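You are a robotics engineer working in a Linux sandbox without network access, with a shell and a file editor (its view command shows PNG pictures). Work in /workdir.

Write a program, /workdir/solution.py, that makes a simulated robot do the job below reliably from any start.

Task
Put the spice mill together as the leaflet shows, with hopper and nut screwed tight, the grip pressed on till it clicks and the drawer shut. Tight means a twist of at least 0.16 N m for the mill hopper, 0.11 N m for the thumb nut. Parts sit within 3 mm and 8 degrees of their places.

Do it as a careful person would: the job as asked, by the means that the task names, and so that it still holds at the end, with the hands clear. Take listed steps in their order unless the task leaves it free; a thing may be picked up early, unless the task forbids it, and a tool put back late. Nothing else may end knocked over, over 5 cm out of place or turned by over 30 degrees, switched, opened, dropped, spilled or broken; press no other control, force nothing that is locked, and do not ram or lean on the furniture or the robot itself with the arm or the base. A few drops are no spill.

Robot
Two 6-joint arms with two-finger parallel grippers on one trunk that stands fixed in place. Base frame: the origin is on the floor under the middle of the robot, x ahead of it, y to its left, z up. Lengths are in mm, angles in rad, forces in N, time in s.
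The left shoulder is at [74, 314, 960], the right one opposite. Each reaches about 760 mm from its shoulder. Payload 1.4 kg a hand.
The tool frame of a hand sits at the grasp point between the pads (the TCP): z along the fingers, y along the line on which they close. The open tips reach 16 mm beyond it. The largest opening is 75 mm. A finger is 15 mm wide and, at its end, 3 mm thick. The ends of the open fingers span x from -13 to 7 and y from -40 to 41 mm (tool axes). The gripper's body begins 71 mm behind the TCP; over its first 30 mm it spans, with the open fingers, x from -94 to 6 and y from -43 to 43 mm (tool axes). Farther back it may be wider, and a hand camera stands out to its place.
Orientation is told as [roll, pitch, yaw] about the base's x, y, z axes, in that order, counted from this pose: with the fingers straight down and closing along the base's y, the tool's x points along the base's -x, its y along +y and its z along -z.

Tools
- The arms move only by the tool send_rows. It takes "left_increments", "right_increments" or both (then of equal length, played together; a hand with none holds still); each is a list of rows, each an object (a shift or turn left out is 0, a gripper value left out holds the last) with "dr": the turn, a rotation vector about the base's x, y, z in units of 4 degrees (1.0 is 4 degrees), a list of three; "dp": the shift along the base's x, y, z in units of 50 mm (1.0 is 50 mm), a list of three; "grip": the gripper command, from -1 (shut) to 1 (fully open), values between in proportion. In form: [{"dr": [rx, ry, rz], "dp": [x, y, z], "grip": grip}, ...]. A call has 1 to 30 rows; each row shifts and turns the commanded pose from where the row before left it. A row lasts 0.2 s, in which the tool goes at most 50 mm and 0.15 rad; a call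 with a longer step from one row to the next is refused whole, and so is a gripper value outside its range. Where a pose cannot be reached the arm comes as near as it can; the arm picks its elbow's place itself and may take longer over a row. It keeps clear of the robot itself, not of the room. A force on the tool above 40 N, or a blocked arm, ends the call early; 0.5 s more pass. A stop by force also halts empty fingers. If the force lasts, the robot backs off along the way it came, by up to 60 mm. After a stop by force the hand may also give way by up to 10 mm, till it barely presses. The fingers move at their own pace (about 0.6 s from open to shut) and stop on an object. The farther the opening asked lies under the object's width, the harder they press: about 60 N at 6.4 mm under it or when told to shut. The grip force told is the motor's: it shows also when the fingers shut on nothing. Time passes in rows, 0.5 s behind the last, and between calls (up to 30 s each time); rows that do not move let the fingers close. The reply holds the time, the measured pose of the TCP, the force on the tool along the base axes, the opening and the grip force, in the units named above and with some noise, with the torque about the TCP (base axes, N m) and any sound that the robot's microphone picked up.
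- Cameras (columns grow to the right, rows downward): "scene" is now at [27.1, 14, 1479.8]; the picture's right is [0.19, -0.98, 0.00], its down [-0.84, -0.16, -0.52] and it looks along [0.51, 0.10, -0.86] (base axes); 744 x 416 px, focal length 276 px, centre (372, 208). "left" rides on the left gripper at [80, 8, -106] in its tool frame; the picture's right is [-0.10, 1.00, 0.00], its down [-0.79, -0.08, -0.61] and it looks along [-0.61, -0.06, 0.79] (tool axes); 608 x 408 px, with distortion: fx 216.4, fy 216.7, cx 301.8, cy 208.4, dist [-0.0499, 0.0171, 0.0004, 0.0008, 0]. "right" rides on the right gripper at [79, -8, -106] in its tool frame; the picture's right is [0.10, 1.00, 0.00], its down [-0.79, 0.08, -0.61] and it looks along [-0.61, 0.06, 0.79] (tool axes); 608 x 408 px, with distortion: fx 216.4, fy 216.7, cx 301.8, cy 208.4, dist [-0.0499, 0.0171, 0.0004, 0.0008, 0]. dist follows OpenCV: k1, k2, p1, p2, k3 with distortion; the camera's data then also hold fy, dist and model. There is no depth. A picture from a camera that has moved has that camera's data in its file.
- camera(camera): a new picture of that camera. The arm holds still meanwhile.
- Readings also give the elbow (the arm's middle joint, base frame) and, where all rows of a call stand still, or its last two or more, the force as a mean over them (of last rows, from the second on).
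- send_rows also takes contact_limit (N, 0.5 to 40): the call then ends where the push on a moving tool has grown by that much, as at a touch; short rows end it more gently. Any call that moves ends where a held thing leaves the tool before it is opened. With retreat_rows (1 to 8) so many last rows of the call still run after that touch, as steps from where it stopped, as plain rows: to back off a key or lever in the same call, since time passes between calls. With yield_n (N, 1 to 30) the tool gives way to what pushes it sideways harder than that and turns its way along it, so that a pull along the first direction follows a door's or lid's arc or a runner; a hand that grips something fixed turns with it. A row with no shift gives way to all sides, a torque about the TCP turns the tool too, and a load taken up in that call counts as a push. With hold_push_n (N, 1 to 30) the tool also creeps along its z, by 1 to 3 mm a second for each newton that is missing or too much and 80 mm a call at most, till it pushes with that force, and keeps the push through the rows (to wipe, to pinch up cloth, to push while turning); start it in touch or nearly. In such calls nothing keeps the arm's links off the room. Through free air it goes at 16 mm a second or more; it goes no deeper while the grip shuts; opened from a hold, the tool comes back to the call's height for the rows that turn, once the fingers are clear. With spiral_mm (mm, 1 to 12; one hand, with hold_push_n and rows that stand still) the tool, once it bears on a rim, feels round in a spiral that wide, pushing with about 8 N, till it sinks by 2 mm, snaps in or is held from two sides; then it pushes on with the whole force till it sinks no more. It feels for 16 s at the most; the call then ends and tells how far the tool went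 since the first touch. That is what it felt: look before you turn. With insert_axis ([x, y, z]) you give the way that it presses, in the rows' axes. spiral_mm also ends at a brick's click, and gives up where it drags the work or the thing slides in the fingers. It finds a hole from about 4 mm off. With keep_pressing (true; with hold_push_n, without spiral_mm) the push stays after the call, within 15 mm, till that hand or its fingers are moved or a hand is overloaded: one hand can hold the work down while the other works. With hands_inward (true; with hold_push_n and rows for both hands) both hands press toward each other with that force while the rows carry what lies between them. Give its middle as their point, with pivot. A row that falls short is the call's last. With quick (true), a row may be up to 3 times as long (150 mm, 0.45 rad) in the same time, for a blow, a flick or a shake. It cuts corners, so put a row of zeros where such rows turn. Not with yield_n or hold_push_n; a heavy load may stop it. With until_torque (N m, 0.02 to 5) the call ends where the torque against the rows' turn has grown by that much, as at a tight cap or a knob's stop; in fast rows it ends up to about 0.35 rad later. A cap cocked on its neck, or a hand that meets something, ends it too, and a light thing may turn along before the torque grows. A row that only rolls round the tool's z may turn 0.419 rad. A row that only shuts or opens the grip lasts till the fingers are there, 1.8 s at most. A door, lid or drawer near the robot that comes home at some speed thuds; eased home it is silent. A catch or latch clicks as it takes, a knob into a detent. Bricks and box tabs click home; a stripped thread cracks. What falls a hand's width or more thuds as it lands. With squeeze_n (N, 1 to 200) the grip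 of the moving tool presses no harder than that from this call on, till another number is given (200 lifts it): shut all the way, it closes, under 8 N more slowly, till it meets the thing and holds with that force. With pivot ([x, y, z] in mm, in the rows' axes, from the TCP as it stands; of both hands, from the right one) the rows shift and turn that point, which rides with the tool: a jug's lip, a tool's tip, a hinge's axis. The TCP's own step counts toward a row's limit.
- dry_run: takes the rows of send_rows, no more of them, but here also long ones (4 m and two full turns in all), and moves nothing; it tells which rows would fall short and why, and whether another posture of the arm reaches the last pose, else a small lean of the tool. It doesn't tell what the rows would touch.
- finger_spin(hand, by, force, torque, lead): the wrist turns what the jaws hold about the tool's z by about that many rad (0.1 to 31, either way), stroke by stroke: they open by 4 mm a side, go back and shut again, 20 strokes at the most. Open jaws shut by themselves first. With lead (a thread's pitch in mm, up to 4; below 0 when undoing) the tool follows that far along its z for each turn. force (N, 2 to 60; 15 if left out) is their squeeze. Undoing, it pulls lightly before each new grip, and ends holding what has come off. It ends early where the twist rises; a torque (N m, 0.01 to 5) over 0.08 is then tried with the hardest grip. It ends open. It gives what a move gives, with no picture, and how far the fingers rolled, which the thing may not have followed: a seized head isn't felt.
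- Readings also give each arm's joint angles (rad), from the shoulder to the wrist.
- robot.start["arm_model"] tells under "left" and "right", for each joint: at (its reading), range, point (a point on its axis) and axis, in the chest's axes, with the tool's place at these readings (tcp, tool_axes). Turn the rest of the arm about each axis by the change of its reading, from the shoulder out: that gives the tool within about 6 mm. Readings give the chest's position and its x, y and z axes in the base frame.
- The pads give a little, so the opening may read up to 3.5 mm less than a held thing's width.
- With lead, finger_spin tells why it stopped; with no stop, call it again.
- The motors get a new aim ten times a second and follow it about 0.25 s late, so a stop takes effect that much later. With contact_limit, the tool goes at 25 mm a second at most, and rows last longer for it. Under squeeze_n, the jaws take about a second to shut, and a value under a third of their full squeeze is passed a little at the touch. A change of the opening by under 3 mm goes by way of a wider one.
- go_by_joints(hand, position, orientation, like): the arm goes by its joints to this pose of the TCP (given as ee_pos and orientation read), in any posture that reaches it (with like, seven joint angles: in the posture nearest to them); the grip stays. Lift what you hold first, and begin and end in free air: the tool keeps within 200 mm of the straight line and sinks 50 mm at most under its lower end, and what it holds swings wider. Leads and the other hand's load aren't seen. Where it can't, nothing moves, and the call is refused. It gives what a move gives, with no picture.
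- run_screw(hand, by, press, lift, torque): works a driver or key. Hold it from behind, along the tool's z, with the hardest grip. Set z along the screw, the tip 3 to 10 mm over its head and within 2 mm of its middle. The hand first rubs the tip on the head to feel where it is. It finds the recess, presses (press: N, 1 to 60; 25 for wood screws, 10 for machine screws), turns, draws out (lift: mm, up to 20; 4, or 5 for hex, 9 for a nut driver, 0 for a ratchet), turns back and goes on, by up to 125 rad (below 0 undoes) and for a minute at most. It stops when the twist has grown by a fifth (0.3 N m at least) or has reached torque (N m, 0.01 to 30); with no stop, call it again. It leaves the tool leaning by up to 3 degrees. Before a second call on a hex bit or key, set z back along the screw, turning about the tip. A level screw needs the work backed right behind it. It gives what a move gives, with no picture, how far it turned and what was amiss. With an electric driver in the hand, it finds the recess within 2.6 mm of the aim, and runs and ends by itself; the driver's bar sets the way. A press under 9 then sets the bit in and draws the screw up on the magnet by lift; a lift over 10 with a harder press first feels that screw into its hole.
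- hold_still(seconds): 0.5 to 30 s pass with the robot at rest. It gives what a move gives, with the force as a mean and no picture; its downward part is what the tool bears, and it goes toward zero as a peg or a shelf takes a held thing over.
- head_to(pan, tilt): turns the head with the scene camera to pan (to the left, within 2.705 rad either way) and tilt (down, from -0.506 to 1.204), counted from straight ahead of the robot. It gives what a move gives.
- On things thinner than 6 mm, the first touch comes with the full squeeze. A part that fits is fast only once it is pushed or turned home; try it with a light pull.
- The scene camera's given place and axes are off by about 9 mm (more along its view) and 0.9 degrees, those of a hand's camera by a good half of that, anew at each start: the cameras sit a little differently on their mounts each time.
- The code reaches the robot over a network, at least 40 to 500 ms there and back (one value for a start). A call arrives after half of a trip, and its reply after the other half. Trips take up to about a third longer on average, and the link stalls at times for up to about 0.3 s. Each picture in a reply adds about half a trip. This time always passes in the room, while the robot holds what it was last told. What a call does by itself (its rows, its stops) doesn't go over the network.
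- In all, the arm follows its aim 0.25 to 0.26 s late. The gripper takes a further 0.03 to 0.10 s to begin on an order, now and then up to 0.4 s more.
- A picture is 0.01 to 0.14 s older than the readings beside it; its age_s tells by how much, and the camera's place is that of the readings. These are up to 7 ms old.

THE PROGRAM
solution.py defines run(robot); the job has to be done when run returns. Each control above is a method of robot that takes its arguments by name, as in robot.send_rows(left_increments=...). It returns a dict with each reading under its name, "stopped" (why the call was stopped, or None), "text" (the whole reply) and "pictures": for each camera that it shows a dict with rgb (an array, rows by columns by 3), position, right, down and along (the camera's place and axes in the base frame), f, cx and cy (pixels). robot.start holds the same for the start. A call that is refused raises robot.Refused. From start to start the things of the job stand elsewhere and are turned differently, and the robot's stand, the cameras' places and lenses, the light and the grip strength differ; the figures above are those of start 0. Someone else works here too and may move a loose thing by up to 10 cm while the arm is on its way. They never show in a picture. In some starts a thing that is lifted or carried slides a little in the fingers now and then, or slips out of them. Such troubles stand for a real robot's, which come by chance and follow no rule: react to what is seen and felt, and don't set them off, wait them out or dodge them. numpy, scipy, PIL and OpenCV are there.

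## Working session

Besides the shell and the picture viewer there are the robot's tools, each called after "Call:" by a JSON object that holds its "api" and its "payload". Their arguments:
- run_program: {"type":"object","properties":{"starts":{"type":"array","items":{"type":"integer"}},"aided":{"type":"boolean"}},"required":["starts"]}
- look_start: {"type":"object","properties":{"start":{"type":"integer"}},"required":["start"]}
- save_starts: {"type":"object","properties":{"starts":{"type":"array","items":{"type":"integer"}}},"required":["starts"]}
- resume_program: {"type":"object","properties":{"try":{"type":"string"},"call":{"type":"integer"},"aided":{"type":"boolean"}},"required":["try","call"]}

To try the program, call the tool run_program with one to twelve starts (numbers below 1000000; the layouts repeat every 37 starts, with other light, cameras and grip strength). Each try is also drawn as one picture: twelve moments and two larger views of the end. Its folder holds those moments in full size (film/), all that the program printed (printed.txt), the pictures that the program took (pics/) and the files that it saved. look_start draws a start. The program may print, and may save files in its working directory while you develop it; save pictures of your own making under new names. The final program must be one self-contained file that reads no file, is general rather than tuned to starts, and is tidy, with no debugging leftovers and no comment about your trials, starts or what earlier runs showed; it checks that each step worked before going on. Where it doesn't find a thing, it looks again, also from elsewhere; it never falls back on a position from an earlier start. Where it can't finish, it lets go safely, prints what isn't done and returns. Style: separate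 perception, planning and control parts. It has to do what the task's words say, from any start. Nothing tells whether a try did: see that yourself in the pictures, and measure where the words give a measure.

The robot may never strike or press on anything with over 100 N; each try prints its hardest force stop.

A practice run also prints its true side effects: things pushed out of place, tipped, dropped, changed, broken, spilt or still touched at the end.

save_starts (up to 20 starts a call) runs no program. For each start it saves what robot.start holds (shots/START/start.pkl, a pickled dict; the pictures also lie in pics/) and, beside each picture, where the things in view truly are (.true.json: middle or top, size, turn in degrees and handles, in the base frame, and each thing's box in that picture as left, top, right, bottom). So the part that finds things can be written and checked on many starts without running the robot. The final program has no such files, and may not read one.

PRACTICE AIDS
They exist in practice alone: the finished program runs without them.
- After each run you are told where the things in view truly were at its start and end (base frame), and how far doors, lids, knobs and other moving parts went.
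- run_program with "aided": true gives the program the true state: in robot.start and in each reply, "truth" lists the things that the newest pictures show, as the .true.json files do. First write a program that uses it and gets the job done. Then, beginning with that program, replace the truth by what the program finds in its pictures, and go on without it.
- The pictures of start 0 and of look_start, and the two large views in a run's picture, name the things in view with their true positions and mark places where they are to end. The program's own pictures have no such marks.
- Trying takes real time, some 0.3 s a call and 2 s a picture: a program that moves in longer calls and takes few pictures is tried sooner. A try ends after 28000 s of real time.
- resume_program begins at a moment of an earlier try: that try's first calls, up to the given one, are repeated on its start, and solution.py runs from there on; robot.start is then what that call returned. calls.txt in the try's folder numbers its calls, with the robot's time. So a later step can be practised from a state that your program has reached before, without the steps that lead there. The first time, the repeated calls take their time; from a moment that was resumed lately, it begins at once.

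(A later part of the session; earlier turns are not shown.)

```bash
cd /workdir && for s in 75 79 82 85 88 97 99 103 105; do echo "== $s"; awk '/MOVE spindle/{p=1} /MOVE hopper/{p=0} p' runs/028_start$s/log.txt | grep -v '^[23]' | cut -c3-200; done
```

```text
== 75
 240s c130 #31 MOVE spindle left mount hold (0, 0, 70) pitch 30>30 gap 28 cost 0.1 to [489. 172. 820.]
 245s c134 #32 close spindle 0.35 (0.44) at [514. 333. 813.] tilt 0 |true err [-14.3   0.9  -0.6] tilt 0
 248s c137 #33 find spindle 0.43 (0.37) at [556. 189. 762.] tilt 97 |true err [  27.8 -144.   -52.2] tilt 0
 251s c139 #34 find spindle 0.48 (0.68) at [534. 337. 810.] tilt 0 |true err [ 5.2  4.2 -4.4] tilt 0
 254s c141 #35 find spindle 0.49 (0.58) at [532. 337. 809.] tilt 0 |true err [ 4.   4.8 -4.6] tilt 0
 259s c144 #36 find spindle 0.41 (0.34) at [533. 330. 808.] tilt 0 |true err [ 4.6 -2.5 -5.6] tilt 0
 263s c146 #37 find spindle 0.43 (0.63) at [532. 329. 811.] tilt 0 |true err [ 2.7 -3.7 -2.9] tilt 0
 267s c148 #38 find spindle 0.59 (0.69) at [536. 334. 810.] tilt 0 |true err [ 7.1  1.6 -3.6] tilt 0
 271s c150 #39 MOVE spindle left mount hold (0, 0, 70) pitch 30>30 gap 28 cost 0.1 to [489. 172. 820.]
 277s c154 #40 close spindle 0.44 (0.65) at [536. 333. 810.] tilt 0 |true err [ 6.3  0.  -3.8] tilt 0
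 281s c158 #40 picked gap 8.4 miss [ 0.2 -0.2  1. ]
 286s c163 #41 held 0.50 [-0.3 -0.4  3.2] [0.  0.7 0. ]; wide 0.54 [ 1.3 -0.6  4.8] [0.6 6.2 0. ] |true err [ 5.4 -2.8 -1.3] tilt 0 own tilt 1.2
 286s c163 #41 mill 0.71 [ 0.1 -0.6  1.5] [-0.05  0.   -0.02]
 288s c165 #42 held 0.55 [-0.2 -0.1 -0.4] [-0.1 -0.5 -0. ]; wide 0.55 [-1.9  0.  -0.1] [-0.2 -2.7  2.2] |true err [ 7.9 -1.3  1.8] tilt 6 own tilt 0.2
 288s c165 #42 mill 0.73 [1.1 0.8 2. ] [-0.08  0.01  0.19]
 291s c168 #42   lower 0.0 0.0: -0.8 F [-1.9, 0.8, 3.5]
 294s c171 #43 mill 0.71 [ 0.6 -0.4  1.9] [-0.06 -0.06  0.03]
 294s c171 #43 VERIFY spindle 0.31 off [ 0.2  2.  -0.6] tilt 0.8 |true foot 68.0 (seat 68.3) tilt 0
== 79
 233s c93 #24 MOVE spindle left mount hold (0, 0, 70) pitch 30>30 gap 28 cost 0.1 to [517.  65. 820.]
 241s c97 #25 close spindle 0.48 (0.74) at [558. 223. 815.] tilt 0 |true err [ 0.8 -1.3  1. ] tilt 0
 248s c101 #25 picked gap 8.5 miss [-1.2 -1.   0.4]
 255s c106 #26 held 0.53 [-0.7  0.5  1.4] [ 0.3  1.1 -0. ]; wide 0.53 [-1.5  0.6  1.6] [ 0.3  0.3 -0.1] |true err [ 0.3 -1.3  2.6] tilt 0 own tilt 1.0
 255s c106 #26 mill 0.77 [-1.3 -0.4  2. ] [ 0.02  0.07 -0.04]
 262s c111 #26   lower 0.0 0.0: -0.1 F [0.6, -0.1, 1.0]
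 267s c114 #27 mill 0.75 [-1.5 -1.   1.7] [ 0.04  0.06 -0.05]
 267s c114 #27 VERIFY spindle 0.38 off [0.9 0.5 0.3] tilt 0.3 |true foot 68.0 (seat 68.3) tilt 0
== 82
 280s c132 #30 MOVE spindle left mount hold (0, 0, 70) pitch 30>30 gap 28 cost 0.1 to [515.  -1. 820.]
 288s c136 #31 close spindle 0.49 (0.74) at [555. 159. 815.] tilt 0 |true err [-0.1  0.1  0.6] tilt 0
 294s c141 #31 picked gap 8.6 miss [ 0.7 -0.3  0. ]
 301s c146 #32 held 0.55 [-1.2  0.1 -0. ] [ 0.7  2.1 -0. ]; wide 0.55 [-2.8  0.1  0.4] [0.7 0.4 0.1] |true err [ 1.8 -1.7  1.5] tilt 1 own tilt 2.5
 301s c146 #32 mill 0.75 [-0.7 -0.3  1.1] [ 0.03  0.11 -0.01]
 307s c150 #32   lower 0.0 0.0: -0.4 F [-0.4, 1.6, 1.8]
 311s c153 #33 mill 0.74 [-1.2 -0.3  1.3] [0.09 0.14 0.03]
 311s c153 #33 VERIFY spindle 0.40 off [1.  0.4 0.4] tilt 0.5 |true foot 68.0 (seat 68.3) tilt 0
== 85
 205s c104 #25 MOVE spindle left mount hold (0, 0, 70) pitch 30>30 gap 28 cost 0.1 to [416.  19. 820.]
 211s c108 #26 close spindle 0.53 (0.79) at [552. 298. 815.] tilt 1 |true err [-0.5  4.5  1. ] tilt 0
 217s c113 #26 picked gap 8.4 miss [2.  0.6 0.9]
 222s c117 #27 held 0.53 [-0.5  1.2  1.7] [-0.6  1.2 -0.1]; wide 0.53 [0.6 0.6 1.7] [ 0.6  3.  -0.6] |true err [ 1.  -1.3  3. ] tilt 1 own tilt 1.4
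 222s c117 #27 mill 0.71 [0.3 0.7 2.5] [0.03 0.03 0.13]
 226s c120 #27   lower 0.0 0.0: -0.5 F [0.0, 0.1, 1.7]
 229s c123 #28 mill 0.75 [-0.4 -0.6  2.4] [ 0.01 -0.06  0.09]
 229s c123 #28 VERIFY spindle 0.39 off [ 0.5 -0.3  0.4] tilt 0.4 |true foot 68.0 (seat 68.3) tilt 0
== 88
 209s c94 #24 MOVE spindle left mount hold (0, 0, 70) pitch 30>30 gap 28 cost 0.1 to [512. -10. 820.]
 216s c98 #25 close spindle 0.50 (0.69) at [550. 153. 814.] tilt 0 |true err [-1.6  2.8 -0.2] tilt 0
 222s c102 #25 picked gap 8.4 miss [0.4 0.9 0.1]
 228s c107 #26 held 0.51 [-0.4  1.2  2.2] [ 0.   0.8 -0.1]; wide 0.51 [3.1 0.7 0.6] [ 0.9  4.2 -0.3] |true err [1.8 0.1 1.3] tilt 0 own tilt 0.9
 228s c107 #26 mill 0.76 [-0.4  1.4  1. ] [0.05 0.12 0.04]
 234s c112 #26   lower 0.0 0.0: 0.3 F [0.7, -0.4, 4.5]
 237s c115 #27 mill 0.73 [-0.6  1.9  1.3] [0.07 0.06 0.01]
 237s c115 #27 VERIFY spindle 0.38 off [1.3 0.8 0.2] tilt 0.8 |true foot 68.0 (seat 68.3) tilt 0
== 97
 230s c103 #27 MOVE spindle left mount hold (0, 0, 70) pitch 30>30 gap 28 cost 0.1 to [477. 174. 820.]
 237s c107 #28 close spindle 0.44 (0.67) at [518. 334. 814.] tilt 0 |true err [ 2.3 -0.2  0.2] tilt 0
 242s c111 #28 picked gap 8.6 miss [-0.8 -0.2  0.5]
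 248s c116 #29 held 0.53 [-0.8 -0.3  1.6] [-0.1  1.3  0. ]; wide 0.53 [-2.2 -0.4  1.9] [ 0.2 -0.5  2.3] |true err [1.9 0.7 0.8] tilt 0 own tilt 1.2
 248s c116 #29 mill 0.79 [0.2 0.8 1.1] [0.   0.02 0.3 ]
 253s c120 #29   lower 0.0 0.0: 7.1 F [-2.4, 0.6, 9.0]
 253s c121 #30 held 0.35 [-0.5 -0.2  0.5] [-0.1  0.8  0. ]; wide 0.35 [10.7 -2.1  5.3] [ 0.3 -4.4  0.1] |true err [ 1.4 -0.7  1.5] tilt 2 own tilt 0.1
 253s c121 #30 mill 0.80 [-0.7 -0.3  0.9] [-0.07  0.02  0.2 ]
 253s c121 #30   seen at [4.5 0.6 7.4]
 258s c125 #30   lower 0.0 0.0: 0.3 F [-1.5, -0.1, 4.7]
 262s c128 #31 mill 0.80 [-0.5  0.4  1.5] [-0.12 -0.04  0.19]
 262s c128 #31 VERIFY spindle 0.38 off [-0.2  0.6  0.3] tilt 0.2 |true foot 68.0 (seat 68.3) tilt 0
== 99
 258s c134 #30 MOVE spindle left mount hold (0, 0, 70) pitch 45>45 gap 28 cost 0.5 to [583.  -4. 820.]
 265s c138 #31 close spindle 0.37 (0.61) at [622. 159. 815.] tilt 0 |true err [-0.5  2.9  1.2] tilt 0
 268s c141 #32 find spindle 0.48 (0.62) at [627. 155. 811.] tilt 0 |true err [ 4.6 -1.5 -3.3] tilt 0
 271s c143 #33 find spindle 0.52 (0.66) at [627. 160. 810.] tilt 0 |true err [ 4.6  3.2 -4.4] tilt 0
 274s c145 #34 find spindle 0.47 (0.53) at [634. 159. 810.] tilt 0 |true err [11.9  2.2 -4. ] tilt 0
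 276s c147 #35 find spindle 0.39 (0.49) at [ 667. -407.  760.] tilt 93 |true err [  44.8 -563.8  -53.5] tilt 0
 280s c149 #36 find spindle 0.57 (0.63) at [627. 154. 810.] tilt 0 |true err [ 4.3 -2.1 -3.9] tilt 0
 285s c151 #37 MOVE spindle left mount hold (0, 0, 70) pitch 45>45 gap 28 cost 0.5 to [583.  -4. 820.]
 292s c155 #38 close spindle 0.36 (0.52) at [627. 158. 811.] tilt 0 |true err [ 4.5  1.7 -2.7] tilt 0
 295s c158 #39 find spindle 0.48 (0.63) at [629. 155. 811.] tilt 0 |true err [ 6.1 -1.7 -3.3] tilt 0
 298s c160 #40 find spindle 0.52 (0.61) at [628. 160. 811.] tilt 0 |true err [ 5.   4.  -3.3] tilt 0
 301s c162 #41 find spindle 0.49 (0.58) at [630. 159. 811.] tilt 0 |true err [ 7.3  2.5 -3.4] tilt 0
 304s c164 #42 find spindle 0.42 (0.52) at [ 638. -475.  762.] tilt 95 |true err [  15.3 -631.6  -52.3] tilt 0
 308s c166 #43 find spindle 0.57 (0.63) at [628. 153. 810.] tilt 0 |true err [ 5.1 -3.  -4.4] tilt 0
 313s c168 #44 MOVE spindle left mount hold (0, 0, 70) pitch 45>45 gap 28 cost 0.5 to [583.  -4. 820.]
 320s c172 #45 close spindle 0.36 (0.53) at [626. 156. 811.] tilt 0 |true err [ 3.4 -0.7 -2.9] tilt 0
 323s c175 #46 find spindle 0.48 (0.65) at [629. 154. 810.] tilt 0 |true err [ 6.2 -2.1 -3.8] tilt 0
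 326s c177 #47 find spindle 0.52 (0.62) at [627. 160. 810.] tilt 0 |true err [ 4.9  4.1 -3.7] tilt 0
 329s c179 #48 find spindle 0.51 (0.62) at [626. 159. 811.] tilt 0 |true err [ 3.3  2.4 -2.9] tilt 0
 332s c181 #49 find spindle 0.35 (0.41) at [ 641. -518.  810.] tilt 0 |true err [  18.7 -674.7   -4.5] tilt 0
 336s c183 #50 find spindle 0.59 (0.67) at [626. 155. 812.] tilt 0 |true err [ 3.2 -1.8 -2.3] tilt 0
 341s c185 #51 MOVE spindle left mount hold (0, 0, 70) pitch 45>45 gap 28 cost 0.5 to [583.  -4. 820.]
 348s c189 #52 close spindle 0.40 (0.55) at [627. 157. 811.] tilt 0 |true err [ 4.1  0.8 -2.9] tilt 0
 354s c195 #52 picked gap 8.6 miss [-0.6  0.9 -3. ]
 359s c200 #53 held 0.51 [-0.9  0.5  3.5] [-0.4  2.5 -0. ]; wide 0.53 [-4.3  0.6  6. ] [-0.3  3.1 -0.1] |true err [ 3.7 -3.6  0.9] tilt 0 own tilt 2.8
 359s c200 #53 mill 0.69 [-2.  -0.2  2.4] [ 0.04 -0.06  0.11]
 363s c204 #53   lower 0.0 0.0: 22.5 F [0.0, 0.2, 0.5]
 363s c205 #54 held 0.52 [-0.7  0.2  1.2] [-0.   1.2 -0. ]; wide 0.54 [0.2 0.1 1.8] [ 0.2  6.  -0.2] |true err [ 2.4 -3.7  1.9] tilt 3 own tilt 0.9
 363s c205 #54 mill 0.67 [-2.5 -0.2  1.9] [-0.04 -0.03  0.46]
 363s c205 #54   seen at [-1.7  0.2 24.2]
 368s c209 #54   lower 0.0 0.0: 20.0 F [1.7, -0.5, 0.3]
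 368s c210 #55 held 0.47 [-0.2 -0.3  0.3] [ 0.1 -0.   0. ]; wide 0.27 [ -2.2 -28.   45.4] [-0.1  8.2  0.1] |true err [ 3.3 -1.6  2.9] tilt 4 own tilt 0.5
 368s c210 #55 mill 0.65 [-1.7  1.2  2.1] [-0.06 -0.05  0.53]
 368s c210 #55   seen at [-0.6 -2.  20. ]
 373s c215 #55   lower 2.2 0.0: -0.1 F [0.3, -0.4, 1.5]
 377s c218 #56 mill 0.64 [-1.9  2.1  2.6] [0.02 0.06 0.33]
 377s c218 #56 VERIFY spindle 0.36 off [0.2 0.8 0.5] tilt 0.8 |true foot 68.0 (seat 68.3) tilt 0
== 103
 284s c171 #33 MOVE spindle left mount hold (0, 0, 70) pitch 30>30 gap 28 cost 0.1 to [451. 136. 820.]
 290s c175 #34 close spindle 0.49 (0.75) at [493. 295. 814.] tilt 0 |true err [ 2.  -0.3  0.3] tilt 0
 295s c179 #34 picked gap 8.7 miss [-0.1 -0.  -0.4]
 301s c184 #35 held 0.55 [ 0.  -0.3  1.6] [ 0.2 -0.1  0. ]; wide 0.55 [ 1.2 -0.4  1.5] [0.3 1.8 0. ] |true err [ 0.4 -2.4  2.2] tilt 0 own tilt 0.3
 301s c184 #35 mill 0.77 [-0.2 -1.1  1.6] [-0.08  0.03 -0.01]
 305s c187 #35   lower 0.0 0.0: -0.1 F [-2.8, 1.0, 4.0]
 308s c190 #36 mill 0.76 [ 0.  -0.7  1.5] [-0.08  0.01  0.11]
 308s c190 #36 VERIFY spindle 0.44 off [0.6 1.  0.3] tilt 0.2 |true foot 68.0 (seat 68.3) tilt 0
== 105
 263s c129 #35 MOVE spindle left mount hold (0, 0, 70) pitch 30>30 gap 28 cost 0.1 to [510. 133. 820.]
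 269s c133 #36 close spindle 0.51 (0.77) at [551. 294. 814.] tilt 0 |true err [0.  0.7 0.3] tilt 0
 274s c137 #36 picked gap 8.5 miss [-0.7 -0.6 -0.1]
 279s c142 #37 held 0.55 [-0.4  0.9  1.2] [-0.   0.9 -0. ]; wide 0.55 [0.6 0.5 1.5] [ 0.9  3.  -0.1] |true err [1.2 0.7 1.1] tilt 0 own tilt 1.0
 279s c142 #37 mill 0.77 [-0.7  1.6  1.5] [0.03 0.02 0.12]
 285s c147 #37   lower 0.0 0.0: 7.9 F [0.5, -0.5, 6.9]
 285s c148 #38 held 0.35 [-0.3  0.3  0.4] [ 0.   0.9 -0. ]; wide 0.34 [ 9.4 -0.7 15.1] [ 0.4 -6.6 -0.4] |true err [ 1.  -0.4  2.7] tilt 2 own tilt 0.1
 285s c148 #38 mill 0.79 [-0.9  0.7  1.6] [-0.02  0.02  0.06]
 285s c148 #38   seen at [2.8 1.  8.2]
 290s c153 #38   lower 0.0 0.0: 7.9 F [-0.3, 0.1, 7.9]
 290s c154 #39 held 0.35 [-0.2 -0.2  0.2] [-0.1  1.   0. ]; wide 0.34 [13.  -1.3 12.2] [ 0.5 -6.6 -0.1] |true err [0.1 0.  2.5] tilt 3 own tilt 0.3
 290s c154 #39 mill 0.80 [-1.1  0.4  1.3] [-0.02  0.03  0.  ]
 290s c154 #39   seen at [ 2.3 -0.6  8.4]
 294s c157 #39   lower 2.2 0.0: 8.3 F [-1.2, -0.5, 8.8]
 297s c160 #39   lower -2.2 0.0: 1.4 F [-0.5, 0.7, 4.4]
 300s c163 #40 mill 0.78 [-1.1  0.4  1.6] [-0.01  0.   -0.  ]
 300s c163 #40 VERIFY spindle 0.39 off [-0.   0.4  0.3] tilt 0.5 |true foot 68.0 (seat 68.3) tilt 0
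```

```bash
cd /workdir && for s in 75 79 82 85 88 97 103 105; do echo "== $s"; awk '/VERIFY collar/{p=1} /MOVE thumb nut/{if(p)exit} p' runs/028_start$s/log.txt | grep -v '^[23]' | grep -v ' mill 0' | cut -c3-190; done
```

```text
== 75
 516s c304 #64 VERIFY collar 0.71 off [-0.2 -0.3  0.6] tilt 2.4 |true foot 143.0 (seat 143.3) tilt 0
 521s c307 #65 MOVE crank left mount hold (0, 0, 9) pitch 30>30 gap 40 cost 3.7 to [489. 172. 908.]
 530s c311 #66 close crank 0.35 (0.36) at [508. -40. 767.] tilt 0 |true err [-14.  -7.   1.] tilt 0 dyaw -0.8
 530s c311 #66 RIVAL crank 0.55 (0.77) at [521. -35. 769.] tilt 0 |true err [-1.  -2.3  3.1] tilt 0 dyaw -0.1
 538s c314 #67 MOVE crank left mount hold (0, 0, 9) pitch 30>30 gap 40 cost 3.7 to [489. 172. 908.]
 546s c317 #68 close crank 0.56 (0.76) at [521. -35. 769.] tilt 0 |true err [-1.4 -2.4  2.7] tilt 0 dyaw -0.0
 551s c321 #68 picked gap 19.6 miss [-0.3 -1.2  0.3]
 558s c326 #69 held 0.36 [ 0.5  0.1 -1.3] [-0.1  0.4 -0.5]; wide 0.51 [-9.   9.9  2.5] [  0.1  -3.  -11.5] |true err [13.4  3.3  0.8] tilt 1 dyaw 15.7 own tilt 0.4
 559s c328 #70 held 0.52 [-1.3 -0.1  0.7] [-0.3  0.5 -1.1]; wide 0.59 [-0.1 -2.2 -1.6] [-0.3  3.4 -4.3] |true err [-1.8  0.5  4.2] tilt 4 dyaw 3.9 own tilt 1.2
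 561s c330 #71 held 0.58 [ 0.1 -0.1  0.1] [ 0.   0.1 -0.3]; wide 0.59 [ 0.3 -0.4 -0.2] [ 0.2  0.5 -0.7] |true err [-0.2 -0.5  2. ] tilt 1 dyaw -0.2 own tilt 0.6
 566s c335 #71   lower 0.0 0.0: 12.7 F [-4.0, 0.7, 6.3]
 568s c336 #71   square 0.07: 12.9
 572s c337 #71   square -0.90: 5.6
 574s c338 #71   square 0.00: 0.6
 577s c342 #72 VERIFY crank 0.36 off [-0.7  0.2 -1.6] tilt 4.5 |true foot 149.0 (seat 156.3) tilt 5
 577s c342 #72 crank seen 0.50 turn -7.0 pin [ 70.3  -8.5 151.5]
== 79
 525s c241 #41 VERIFY collar 0.64 off [-0.7 -0.   0.3] tilt 1.1 |true foot 143.0 (seat 143.3) tilt 0
 532s c244 #42 MOVE crank right ASIDE hold (24, 0, 8) pitch 30>30 gap 29 cost 7.7 to [ 465. -101.  752.]
 542s c247 #43 close crank 0.64 (0.79) at [ 544. -127.  767.] tilt 0 |true err [-2.  -1.3  1.3] tilt 0 dyaw -0.0
 552s c253 #43 picked gap 11.0 miss [0.3 0.3 1.7]
 557s c256 #44 held 0.62 [-0.5  0.7  0.3] [ 0.2  0.5 -0.7]; wide 0.62 [-0.9  0.4  0.5] [ 0.5  0.6 -1.2] |true err [-0.4 -2.5  1.5] tilt 1 dyaw 0.0 own tilt 0.8
 569s c262 #45 MOVE crank left mount hold (0, 0, 9) pitch 45>45 gap 40 cost 4.3 to [517.  65. 908.]
 581s c266 #46 close crank 0.59 (0.77) at [ 464. -136.  768.] tilt 0 |true err [-2.3 -2.5  2.2] tilt 0 dyaw 0.3
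 590s c271 #46 picked gap 19.5 miss [-1.6 -1.2  0.2]
 597s c276 #47 held 0.27 [0.6 0.5 0.5] [0.1 0.6 0.6]; wide 0.31 [6.9 3.7 2.5] [-0.9 -4.2  3.6] |true err [-11.1   0.1   2.9] tilt 0 dyaw -16.5 own tilt 0.5
 604s c280 #47   lower 0.0 0.0: 22.4 F [-4.2, 2.0, 1.5]
 604s c281 #48 held 0.27 [0.4 0.7 1.2] [-0.1  0.2  0.3]; wide 0.32 [4.2 9.6 2.4] [-0.4 -1.8  4.7] |true err [-11.9  -2.6   2.4] tilt 1 dyaw -17.2 own tilt 0.4
 604s c281 #48   seen at [ 2.1 -2.3 22.2]
 612s c286 #48   lower 0.0 0.0: 11.9 F [-5.3, 3.9, 5.1]
 616s c287 #48   square 0.90: 12.5
 623s c288 #48   square -0.77: 5.9
 625s c289 #48   square 0.00: -0.6
 630s c293 #49 VERIFY crank 0.30 off [0.8 0.1 0.4] tilt 2.5 |true foot 148.0 (seat 156.3) tilt 6
 630s c293 #49 crank seen 0.45 turn 31.6 pin [ 59.8  36.5 149.8]
== 82
 632s c322 #50 VERIFY collar 0.70 off [ 0.6 -0.7  0.6] tilt 1.5 |true foot 143.0 (seat 143.3) tilt 0
 639s c325 #51 MOVE crank right ASIDE hold (24, 0, 8) pitch 30>30 gap 29 cost 7.2 to [ 509. -206.  752.]
 648s c328 #52 close crank 0.72 (0.81) at [ 460. -358.  753.] tilt 0 |true err [ 2.2  0.4 -0.6] tilt 0 dyaw 0.3
 654s c332 #52 picked gap 10.9 miss [ 0.3  1.  -0. ]
 664s c336 #53 held 0.56 [ 0.4  0.  -0.6] [-0.1  0.9 -0.1]; wide 0.57 [ 1.7  0.2 -1.3] [-0.1  0.6 -0.1] |true err [0.6 0.7 0.2] tilt 2 dyaw 0.8 own tilt 1.4
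 676s c342 #54 MOVE crank right mount hold (24, 0, 8) pitch 45>45 gap 29 cost 3.2 to [527.   5. 908.]
 683s c345 #55 close crank 0.65 (0.82) at [ 512. -240.  766.] tilt 0 |true err [ 1.6  0.6 -0.1] tilt 0 dyaw 0.3
 691s c350 #55 picked gap 10.9 miss [0.2 1.5 0.7]
 698s c355 #56 held 0.61 [-0.   0.1 -0.9] [ 0.1  0.4 -0.2]; wide 0.61 [ 0.  -0.  -0.9] [ 0.1  0.5 -0.4] |true err [1.9 0.2 1.8] tilt 1 dyaw 0.8 own tilt 1.0
 703s c358 #56   lower 0.0 0.0: 12.1 F [-1.4, -1.1, 5.7]
 705s c359 #56   square 0.21: 11.8
 710s c360 #56   square -0.90: 1.4
 712s c361 #56   square 0.00: -1.4
 717s c365 #57 VERIFY crank 0.41 off [ 0.9 -2.4 10.8] tilt 3.7 |true foot 149.0 (seat 156.3) tilt 5
 717s c365 #57 crank seen 0.54 turn -6.5 pin [ 69.5  -7.6 150.5]
== 85
 410s c224 #40 VERIFY collar 0.73 off [0.4 0.1 0.5] tilt 1.5 |true foot 143.0 (seat 143.3) tilt 0
 416s c227 #41 MOVE crank right ASIDE hold (0, 0, 9) pitch 45>45 gap 40 cost 7.9 to [387. -89. 752.]
 426s c230 #42 close crank 0.58 (0.72) at [629. -99. 768.] tilt 0 |true err [ 0.7 -0.2  1.8] tilt 0 dyaw 0.6
 433s c234 #42 picked gap 19.5 miss [-0.1  1.4  0.4]
 439s c238 #43 held 0.22 [ 0.1 -0.3 -0.6] [-0.1 -0.3  0.4]; wide 0.31 [-1.3 15.7  1.7] [  0.7 -15.9   1.5] |true err [ 4.7 10.6  0.7] tilt 1 dyaw 16.7 own tilt 0.0
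 449s c244 #44 MOVE crank right mount hold (24, 0, 8) pitch 30>30 gap 29 cost 2.6 to [416.  19. 908.]
 457s c247 #45 close crank 0.35 (0.34) at [ 417. -111.  766.] tilt 0 |true err [ 5.7  6.8 -0.1] tilt 0 dyaw 15.6
 457s c247 #45 RIVAL crank 0.60 (0.70) at [ 411. -118.  766.] tilt 0 |true err [-0.3 -0.5  0.3] tilt 0 dyaw -0.3
 463s c249 #46 MOVE crank right mount hold (0, 0, 9) pitch 30>30 gap 40 cost 3.7 to [416.  19. 908.]
 470s c251 #47 close crank 0.58 (0.75) at [ 411. -118.  766.] tilt 0 |true err [ 0.1 -0.2  0.1] tilt 0 dyaw -0.7
 476s c256 #47 picked gap 19.8 miss [-0.5  0.3  0.9]
 484s c261 #48 held 0.40 [0.7 0.2 2.7] [-0.5 -0.6  0.1]; wide 0.46 [ 4.3  2.4 -0.3] [0.2 2.  2.3] |true err [ 8.2 -4.1  4.5] tilt 2 dyaw -14.9 own tilt 0.4
 488s c264 #48   lower 0.0 0.0: 11.8 F [0.0, -1.6, 8.8]
 491s c265 #48   square 0.49: 12.0
 496s c266 #48   square -0.90: 5.4
 498s c267 #48   square 0.00: -0.4
 502s c271 #49 VERIFY crank 0.43 off [1.3 0.5 0.8] tilt 1.0 |true foot 148.0 (seat 156.3) tilt 6
 502s c271 #49 crank seen 0.54 turn 12.9 pin [ 68.6  16.  150.6]
== 88
 462s c239 #44 VERIFY collar 0.79 off [0.7 0.6 0.4] tilt 1.5 |true foot 143.0 (seat 143.3) tilt 0
 468s c242 #45 MOVE crank right mount hold (24, 0, 8) pitch 45>45 gap 29 cost 2.7 to [512. -10. 908.]
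 476s c245 #46 close crank 0.62 (0.81) at [ 598. -272.  767.] tilt 0 |true err [-1.1 -1.9  0.5] tilt 0 dyaw -0.1
 482s c249 #46 picked gap 10.8 miss [-0.1  0.1  0.2]
 488s c254 #47 held 0.57 [-0.4  0.4 -0.4] [ 0.1  0.5 -0.5]; wide 0.57 [-1.5  0.2 -0.2] [ 0.1  0.7 -0.6] |true err [ 1.6 -2.6  2.3] tilt 1 dyaw -0.6 own tilt 0.9
 493s c258 #47   lower 0.0 0.0: 12.8 F [0.8, -1.6, 6.3]
 494s c259 #47   square 0.14: 13.6
 499s c260 #47   square -0.90: 5.0
 501s c261 #47   square 0.00: 0.9
 505s c265 #48 VERIFY crank 0.45 off [0.9 0.8 0.8] tilt 5.7 |true foot 149.0 (seat 156.3) tilt 6
 505s c265 #48 crank seen 0.41 turn -0.2 pin [ 69.8   0.2 154.5]
== 97
 438s c223 #43 VERIFY collar 0.71 off [-0.2 -0.3  0.5] tilt 1.7 |true foot 143.0 (seat 143.3) tilt 0
 443s c226 #44 MOVE crank right ASIDE hold (24, 0, 8) pitch 30>30 gap 29 cost 5.7 to [435. -34. 752.]
 453s c229 #45 close crank 0.63 (0.82) at [ 534. -136.  765.] tilt 0 |true err [-7.6 -0.8 -0.6] tilt 0 dyaw -0.4
 460s c234 #45 picked gap 10.8 miss [-0.1 -0.6  0.6]
 466s c237 #46 held 0.64 [-1.1  0.3  0.8] [-0.   0.2 -0.6]; wide 0.64 [-1.4  0.9  1. ] [-0.3  0.3  0.4] |true err [-6.8  0.2  0.9] tilt 1 dyaw -1.5 own tilt 1.3
 476s c243 #47 MOVE crank left mount hold (24, 0, 8) pitch 30>30 gap 29 cost 2.2 to [477. 174. 908.]
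 486s c247 #48 close crank 0.62 (0.77) at [427. -68. 769.] tilt 0 |true err [-8.2 -2.6  3.4] tilt 0 dyaw -0.9
 493s c252 #48 picked gap 10.8 miss [ 0.7 -1.3  0.2]
 500s c257 #49 held 0.72 [-0.4 -0.5  0.1] [-0.  -0.7  0.1]; wide 0.73 [-0.5 -0.5  0.2] [-0.  -0.7  0.2] |true err [-0.5  1.2  2.5] tilt 0 dyaw -1.0 own tilt 0.5
 504s c260 #49   lower 0.0 0.0: 10.8 F [0.5, 0.2, 10.1]
 508s c261 #49   square 0.90: 12.5
 513s c262 #49   square -0.35: 7.3
 515s c263 #49   square 0.00: -0.1
 519s c267 #50 VERIFY crank 0.48 off [-0.2  0.5  1.9] tilt 0.8 |true foot 149.0 (seat 156.3) tilt 5
 519s c267 #50 crank seen 0.60 turn -6.7 pin [ 69.5  -7.8 150.7]
== 103
 501s c296 #48 VERIFY collar 0.63 off [-0.3  0.   0.4] tilt 1.7 |true foot 143.0 (seat 143.3) tilt 0
 507s c299 #49 MOVE crank right mount hold (24, 0, 8) pitch 45>45 gap 29 cost 2.9 to [451. 136. 908.]
 515s c302 #50 close crank 0.65 (0.77) at [ 500. -152.  768.] tilt 0 |true err [-6.4 -4.1  1.7] tilt 0 dyaw -0.5
 521s c306 #50 picked gap 10.9 miss [1.  0.2 1.2]
 530s c311 #51 held 0.58 [-0.3 -0.5 -0.3] [-0.2  0.8  0.4]; wide 0.58 [-0.7 -0.5 -0.3] [-0.3  1.   0.6] |true err [-1.4 -0.2  1.4] tilt 1 dyaw 0.3 own tilt 1.3
 535s c315 #51   lower 0.0 0.0: 12.6 F [1.1, -2.3, 8.0]
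 537s c316 #51   square 0.28: 12.7
 542s c317 #51   square -0.90: 13.5
 547s c318 #51   square 0.28: 12.4
 555s c320 #51   square -1.68: 6.3
 558s c321 #51   square 0.00: 0.8
 563s c325 #52 VERIFY crank 0.38 off [ 0.2 -1.7 11.4] tilt 4.7 |true foot 149.0 (seat 156.3) tilt 5
 563s c325 #52 crank seen 0.45 turn -4.2 pin [ 70.   -3.9 153.2]
== 105
 494s c282 #57 VERIFY collar 0.67 off [0.2 0.6 0.3] tilt 0.6 |true foot 143.0 (seat 143.3) tilt 0
 500s c285 #58 MOVE crank right ASIDE hold (24, 0, 8) pitch 21>30 gap 29 cost 6.7 to [368. -74. 752.]
 509s c288 #59 close crank 0.58 (0.81) at [ 346. -201.  764.] tilt 17 |true err [-3.7 -1.4  1.4] tilt 17 dyaw 0.1
 514s c292 #59 picked gap 10.9 miss [-0.3 -0.3  0.5]
 520s c295 #60 held 0.65 [-0.5  0.3  0.8] [-0.1  1.2 -0.6]; wide 0.65 [-0.8  0.3  1. ] [-0.2  1.3 -0.6] |true err [-4.2 -0.8  1.9] tilt 1 dyaw 0.3 own tilt 1.2
 530s c301 #61 MOVE crank left mount hold (24, 0, 8) pitch 45>45 gap 29 cost 2.8 to [510. 133. 908.]
 539s c305 #62 close crank 0.57 (0.77) at [ 372. -110.  769.] tilt 0 |true err [-0.2 -3.8  3.3] tilt 0 dyaw -0.8
 545s c310 #62 picked gap 10.8 miss [-1.1  1.   0.5]
 552s c315 #63 held 0.58 [-0.5  0.5 -1.3] [-0.2 -0.1  0.1]; wide 0.58 [-2.   0.5 -1. ] [-0.2  0.   0. ] |true err [ 0.5 -4.2  1.6] tilt 1 dyaw 0.0 own tilt 0.3
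 556s c318 #63   lower 0.0 0.0: 11.0 F [0.8, 1.9, 7.8]
 560s c319 #63   square 0.90: 12.4
 564s c320 #63   square -0.14: 5.6
 566s c321 #63   square 0.00: -0.7
 569s c325 #64 VERIFY crank 0.51 off [-1.   0.5  0.5] tilt 5.4 |true foot 149.0 (seat 156.3) tilt 5
 569s c325 #64 crank seen 0.57 turn -8.1 pin [ 69.2  -9.4 150.7]
```

```bash
cd /workdir/dev && python3 rp.py ../v/a.png 3 520 mill 028_start87:48,49,52,53,54,58 
```

```text
(no output)
```

View /workdir/v/a.png

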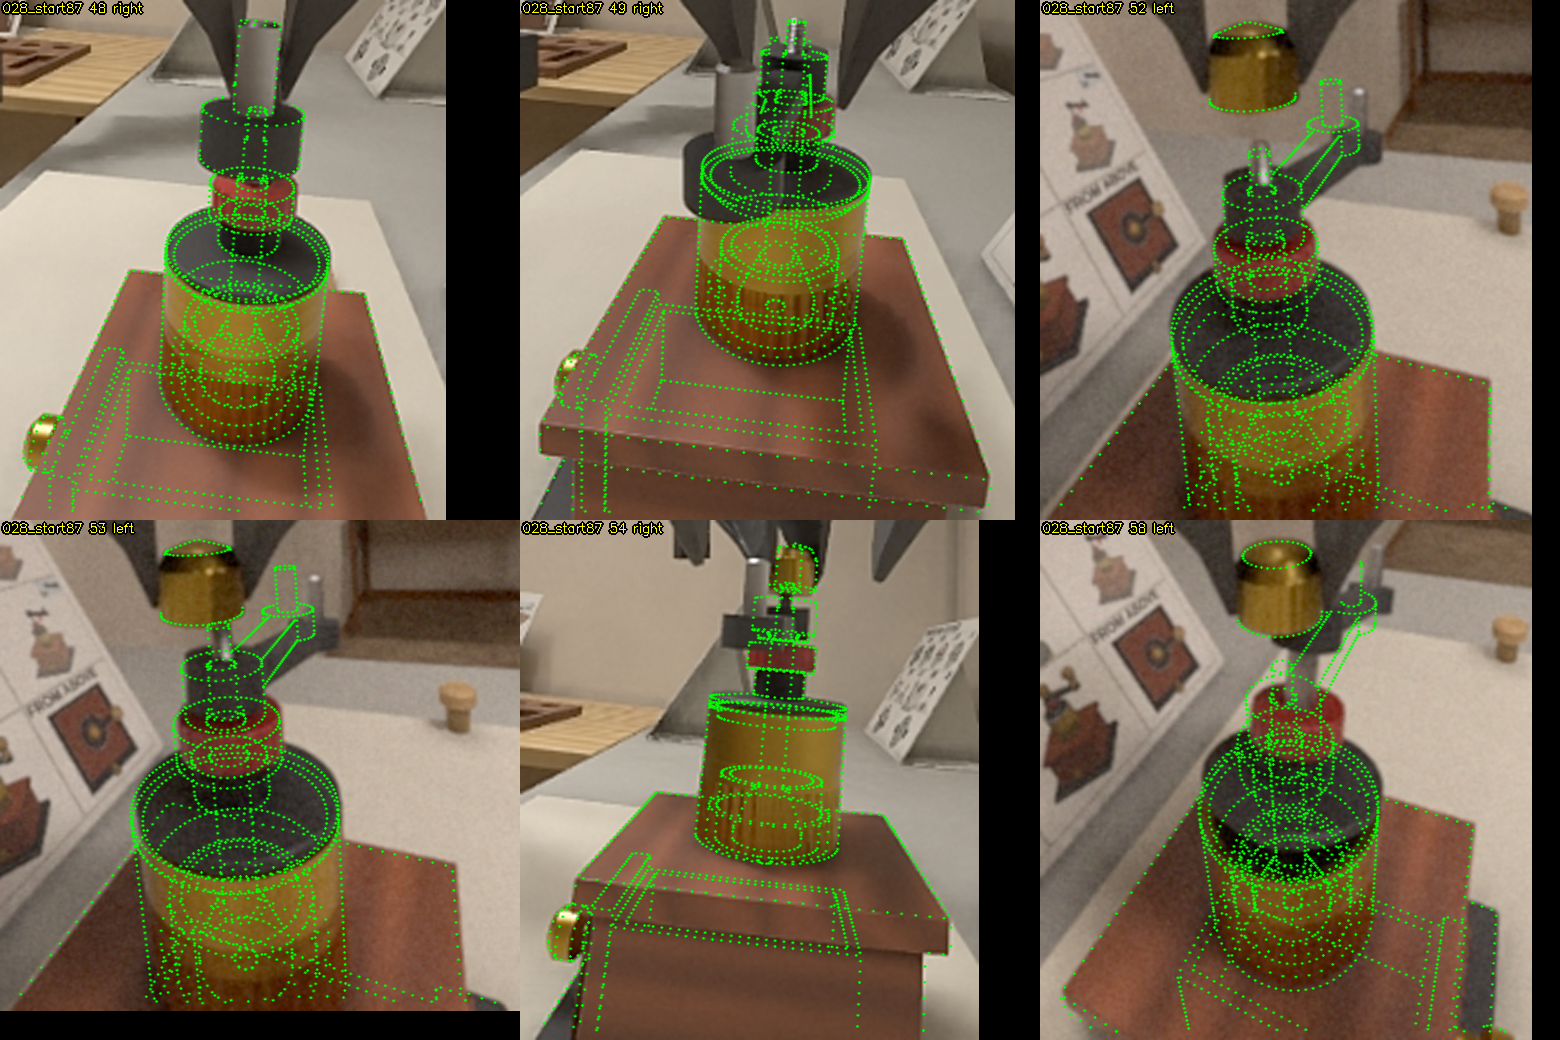

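```bash
cd /workdir && for s in 97 103; do echo "== $s"; awk '/MOVE thumb nut left mount/{p=1} p' runs/028_start$s/log.txt | grep -v '^[3]' | grep -v tighten | cut -c3-170; done
```

```text
== 97
 525s c270 #51 MOVE thumb nut left mount hold (0, 0, 10) pitch 30>30 gap 41 cost 2.4 to [477. 174. 922.]
 536s c274 #52 close thumb nut 0.52 (0.53) at [ 436. -169.  750.] tilt 0 |true err [-5.8  3.  -0.9] tilt 90
 536s c274 #52 RIVAL thumb nut 0.74 (0.80) at [ 433. -178.  756.] tilt 89 |true err [-8.4 -5.4  5.1] tilt 90
 544s c277 #53 mill in scene 0.81 [1.4 0.5 0.2] -0.5
 544s c277 #53 MOVE thumb nut right ASIDE hold (0, 0, 10) pitch 29>-60 gap 41 cost 7.1 to [341.  61. 764.]
 551s c280 #54 close thumb nut 0.72 (0.81) at [ 433. -176.  753.] tilt 90 |true err [-8.3 -3.9  1.9] tilt 90
 557s c284 #54 picked gap 22.7 miss [ 0.1 -0.4 -0.8]
 561s c287 #55 held 0.78 [-0.6  0.6 -0.7] [ 0.   0.6 -0. ]; wide 0.78 [-0.2  0.9 -1. ] [-0.1  1.1  0.1] |true err [-5.6  0.5  3.8] tilt 90 own tilt 89.4
 568s c293 #56 close thumb nut 0.83 (0.81) at [340.  57. 766.] tilt 90 |true err [-4.1  2.   2.9] tilt 90
 575s c295 #57 mill in scene 0.82 [1.5 0.4 0.2] -0.5
 575s c295 #57 MOVE thumb nut left mount hold (0, 0, 10) pitch -30>60 gap 41 cost 3.4 to [477. 174. 922.]
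 583s c298 #58 close thumb nut 0.81 (0.79) at [337.  57. 765.] tilt 90 |true err [-7.6  2.2  1.7] tilt 90
 589s c302 #58 picked gap 22.7 miss [0.1 0.2 0.4]
 597s c307 #59 held 0.76 [-0.9 -0.5 -1.5] [-0.2 -0.7 -0.1]; wide 0.78 [-4.3 -0.5 -1.5] [-0.2 -0.4  2.4] |true err [ 2.  -0.8  2.6] tilt 0 own tilt 0.7
 597s c307 #59 mill 0.74 [0.6 1.3 1.9] [ 0.15  0.15 -1.  ]
 600s c309 #59   lower 0.0 0.0: 11.6 F [-0.1, 1.0, 3.4]
 600s c310 #60 held 0.77 [-0.9 -0.2  0.2] [-0.1 -0.4 -0. ]; wide 0.79 [-4.1  0.1  0. ] [-0.2  0.5  2.3] |true err [ 0.2 -1.7  2.2] tilt 2 own tilt 2.2
 600s c310 #60 mill 0.74 [-0.6 -0.2  1.9] [ 0.18  0.15 -1.13]
 600s c310 #60   seen at [ 6.   0.7 11.8]
 607s c315 #60   lower 0.0 0.0: 6.7 F [-1.4, 1.6, 3.6]
 613s c318 #61 mill 0.73 [-0.  -1.6  1.1] [ 0.06 -0.06 -0.49]
 613s c318 #61 crank seen 0.42 turn -7.0 pin [ 69.4  -8.3 149.8]
 618s c322 #61 strokes -0.63 1.88
 620s c323 #61   stroke 0.10 h -0.2 M 0.02 
 634s c327 #61   stroke 0.50 h -1.4 M 0.05 
 648s c331 #61   stroke 0.90 h -1.6 M 0.01 
 661s c335 #61   stroke 1.30 h -1.9 M 0.04 
 675s c339 #61   stroke 1.70 h -2.1 M 0.01 
 688s c343 #61   stroke 2.10 h -1.9 M 0.04 
 702s c347 #61   stroke 2.50 h -3.8 M 0.03 
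 715s c351 #61   stroke 2.90 h -3.4 M 0.04 
 728s c355 #61   stroke 3.30 h -3.9 M 0.03 
 741s c359 #61   stroke 3.70 h -3.7 M 0.03 
 755s c363 #61   stroke 4.10 h -4.0 M 0.02 
 768s c367 #61   stroke 4.50 h -4.5 M 0.03 
 783s c371 #61   stroke 4.90 h -4.8 M 0.05 
 796s c375 #61   stroke 5.30 h -5.6 M 0.00 
 808s c379 #61   stroke 5.70 h -5.7 M 0.00 
 817s c383 #61   stroke 5.76 h -5.0 M 0.02 
 830s c385 #61   stroke 6.10 h -6.2 M 0.04 
 843s c389 #61   stroke 6.21 h -5.4 M 0.04 STOP
 859s c406 #61 TIGHT 6.40 turns [0.09, 0.11, 0.17, 0.1, 0.12, 0.18, 0.09, 0.18, 0.13, 0.08, 0.13, 0.14, 0.14, 0.12, 0.23, 0.15, 0.39]
 866s c412 #62 mill 0.74 [0.6 0.8 2.1] [ 0.18  0.19 -0.56]
 866s c412 #62 VERIFY thumb nut 0.79 off [-0.4 -1.   0.7] tilt 0.6 |true foot 170.0 (seat 170.0) tilt 1
 875s c415 #63 mill in scene 0.80 [1.9 0.3 0.2] -0.7
 875s c415 #63 MOVE grip left mount hold (0, 0, 29) pitch 30>30 gap 46 cost 0.1 to [469. 104. 916.]
 885s c419 #64 close grip 0.83 (0.76) at [ 327. -174.  764.] tilt 0 |true err [-9.  -2.7  4.7] tilt 0
 890s c423 #64 picked gap 26.5 miss [-0.4  0.5 -0.9]
 896s c427 #65 held 0.80 [-0.9 -1.3  3. ] [-0.6 -1.  -0. ]; wide 0.80 [-1.9 -1.3  3.6] [-1.  -1.7 -0. ] |true err [2.  0.2 2. ] tilt 1 own tilt 0.8
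 896s c427 #65 mill 0.74 [1.6 0.1 1.3] [-0.01  0.06 -0.06]
 896s c427 #65 crank seen 0.63 turn -23.2 pin [ 65.6 -28.2 155.2]
 898s c429 #66 held 0.81 [-0.5  0.2  0.8] [ 0.1  0.1 -0. ]; wide 0.82 [-1.   0.2  1.1] [ 0.5  0.1 -0.1] |true err [ 1.1 -1.   1.8] tilt 0 own tilt 0.1
 898s c429 #66 mill 0.76 [ 1.1 -1.   1.7] [-0.05  0.09 -0.54]
 898s c429 #66 crank seen 0.65 turn -22.6 pin [ 65.8 -27.4 154.8]
 902s c431 #66 STOP None heard snap
 902s c431 #66   lower 0.0 0.0: 2.0 F [0.6, -0.6, 3.8]
 903s c432 #66 swung to -0.1
 907s c435 #67 mill 0.75 [ 0.7 -0.8  2. ] [-0.16  0.11 -0.57]
 907s c435 #67 VERIFY grip 0.78 off [1.8 0.7 1.9] tilt 0.7 |true foot 165.0 (seat 164.0) tilt 1
 921s c441 #68 mill 0.72 [0.5 1.6 2.9] [ 0.23  0.09 -0.29]
 921s c441 #68 INSPECT drawer 0.54 out 2.3
 931s c444 #68 END cpu 76 rss 393
== 103
 569s c327 #53 MOVE thumb nut left mount hold (0, 0, 10) pitch 30>30 gap 41 cost 2.1 to [451. 136. 922.]
 578s c331 #54 close thumb nut 0.84 (0.80) at [528. -49. 766.] tilt 0 |true err [ 0.1 -4.2  4.5] tilt 0
 583s c335 #54 picked gap 22.5 miss [ 0.6 -0.4 -0.7]
 591s c340 #55 held 0.84 [-1.  -0.4  0.7] [-0.1  0.2 -0. ]; wide 0.84 [-3.1 -0.5  1.8] [-0.3  0.6  2.3] |true err [ 1.6 -0.7  2.9] tilt 0 own tilt 0.0
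 591s c340 #55 mill 0.72 [ 1.  -0.6  1.7] [ 0.    0.34 -0.53]
 594s c343 #55   lower 0.0 0.0: 6.1 F [-0.1, -0.1, 3.0]
 600s c346 #56 mill 0.70 [-2.7 -2.3  1.4] [ 0.01 -0.09 -0.23]
 600s c346 #56 crank seen 0.43 turn -3.8 pin [ 69.6  -4.4 151. ]
 605s c350 #56 strokes -1.12 1.75
 608s c351 #56   stroke 0.18 h -0.4 M 0.03 
 622s c355 #56   stroke 0.63 h -1.8 M 0.04 
 635s c359 #56   stroke 1.09 h -2.5 M 0.03 
 648s c363 #56   stroke 1.54 h -2.8 M 0.05 
 661s c367 #56   stroke 2.00 h -3.0 M 0.05 
 675s c371 #56   stroke 2.46 h -3.6 M 0.05 
 688s c375 #56   stroke 2.91 h -4.4 M 0.04 
 701s c379 #56   stroke 3.37 h -3.9 M 0.03 
 714s c383 #56   stroke 3.82 h -3.9 M 0.04 
 727s c387 #56   stroke 4.28 h -5.6 M 0.04 
 742s c391 #56   stroke 4.73 h -5.1 M 0.04 
 755s c395 #56   stroke 5.19 h -5.9 M 0.08 
 768s c399 #56   stroke 5.64 h -5.2 M 0.02 
 778s c403 #56   stroke 5.76 h -5.7 M 0.05 
 791s c405 #56   stroke 6.10 h -6.2 M 0.02 
 804s c409 #56   stroke 6.19 h -7.0 M 0.00 STOP
 818s c424 #56   holds [0.18, 0.17]
 822s c429 #56 TIGHT 6.39 turns [0.06, 0.05, 0.13, 0.19, 0.17, 0.18, 0.11, 0.22, 0.06, 0.13, 0.23, 0.23, 0.3, 0.14, 0.14, 0.16, 0.14, 0.39]
 829s c435 #57 mill 0.73 [ 1.1 -0.2  1.9] [ 0.06  0.37 -0.45]
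 829s c435 #57 VERIFY thumb nut 0.82 off [-0.7 -1.4  1.7] tilt 0.5 |true foot 170.0 (seat 170.0) tilt 1
 838s c438 #58 mill in scene 0.79 [ 0.3 -0.4  1.8] -0.5
 838s c438 #58 MOVE grip left mount hold (0, 0, 29) pitch 30>30 gap 46 cost 0.1 to [446.  66. 916.]
 847s c442 #59 close grip 0.82 (0.72) at [481. -68. 775.] tilt 0 |true err [-0.7 -4.5  3.6] tilt 0
 852s c446 #59 picked gap 26.4 miss [-0.1  0.5 -1.2]
 858s c451 #60 held 0.84 [-0.3 -0.2  2.1] [-0.3 -0.3  0. ]; wide 0.84 [-0.9 -0.2  2.5] [-0.4 -0.6  2.2] |true err [ 2.  -0.3  2.4] tilt 0 own tilt 0.3
 858s c451 #60 mill 0.75 [ 0.8 -0.2  2.5] [-0.15  0.12  0.23]
 858s c451 #60 crank seen 0.56 turn -20.9 pin [ 65.9 -25.3 155.4]
 860s c453 #61 held 0.84 [-0.6 -0.2 -0.5] [-0.2 -0.2  0. ]; wide 0.85 [-1.2 -0.2 -0.2] [-0.2 -0.4  2.3] |true err [ 0.8 -1.6  2.4] tilt 0 own tilt 0.1
 860s c453 #61 mill 0.76 [ 0.2 -1.1  2.3] [-0.13  0.13 -0.28]
 860s c453 #61 crank seen 0.55 turn -20.3 pin [ 66.3 -24.8 155.2]
 865s c456 #61 STOP None heard snap
 865s c456 #61   lower 0.0 0.0: 1.2 F [0.2, -0.8, 4.0]
 866s c457 #61 swung to 0.1
 870s c460 #62 mill 0.77 [-0.  -1.6  2.4] [-0.13  0.12 -0.55]
 870s c460 #62 VERIFY grip 0.80 off [ 1.3 -0.5  2.3] tilt 0.5 |true foot 166.0 (seat 164.0) tilt 0
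 884s c466 #63 mill 0.72 [-1.6 -0.1  1.7] [ 0.13  0.11 -0.33]
 884s c466 #63 INSPECT drawer 0.56 out 2.1
 893s c469 #63 END cpu 70 rss 270
```

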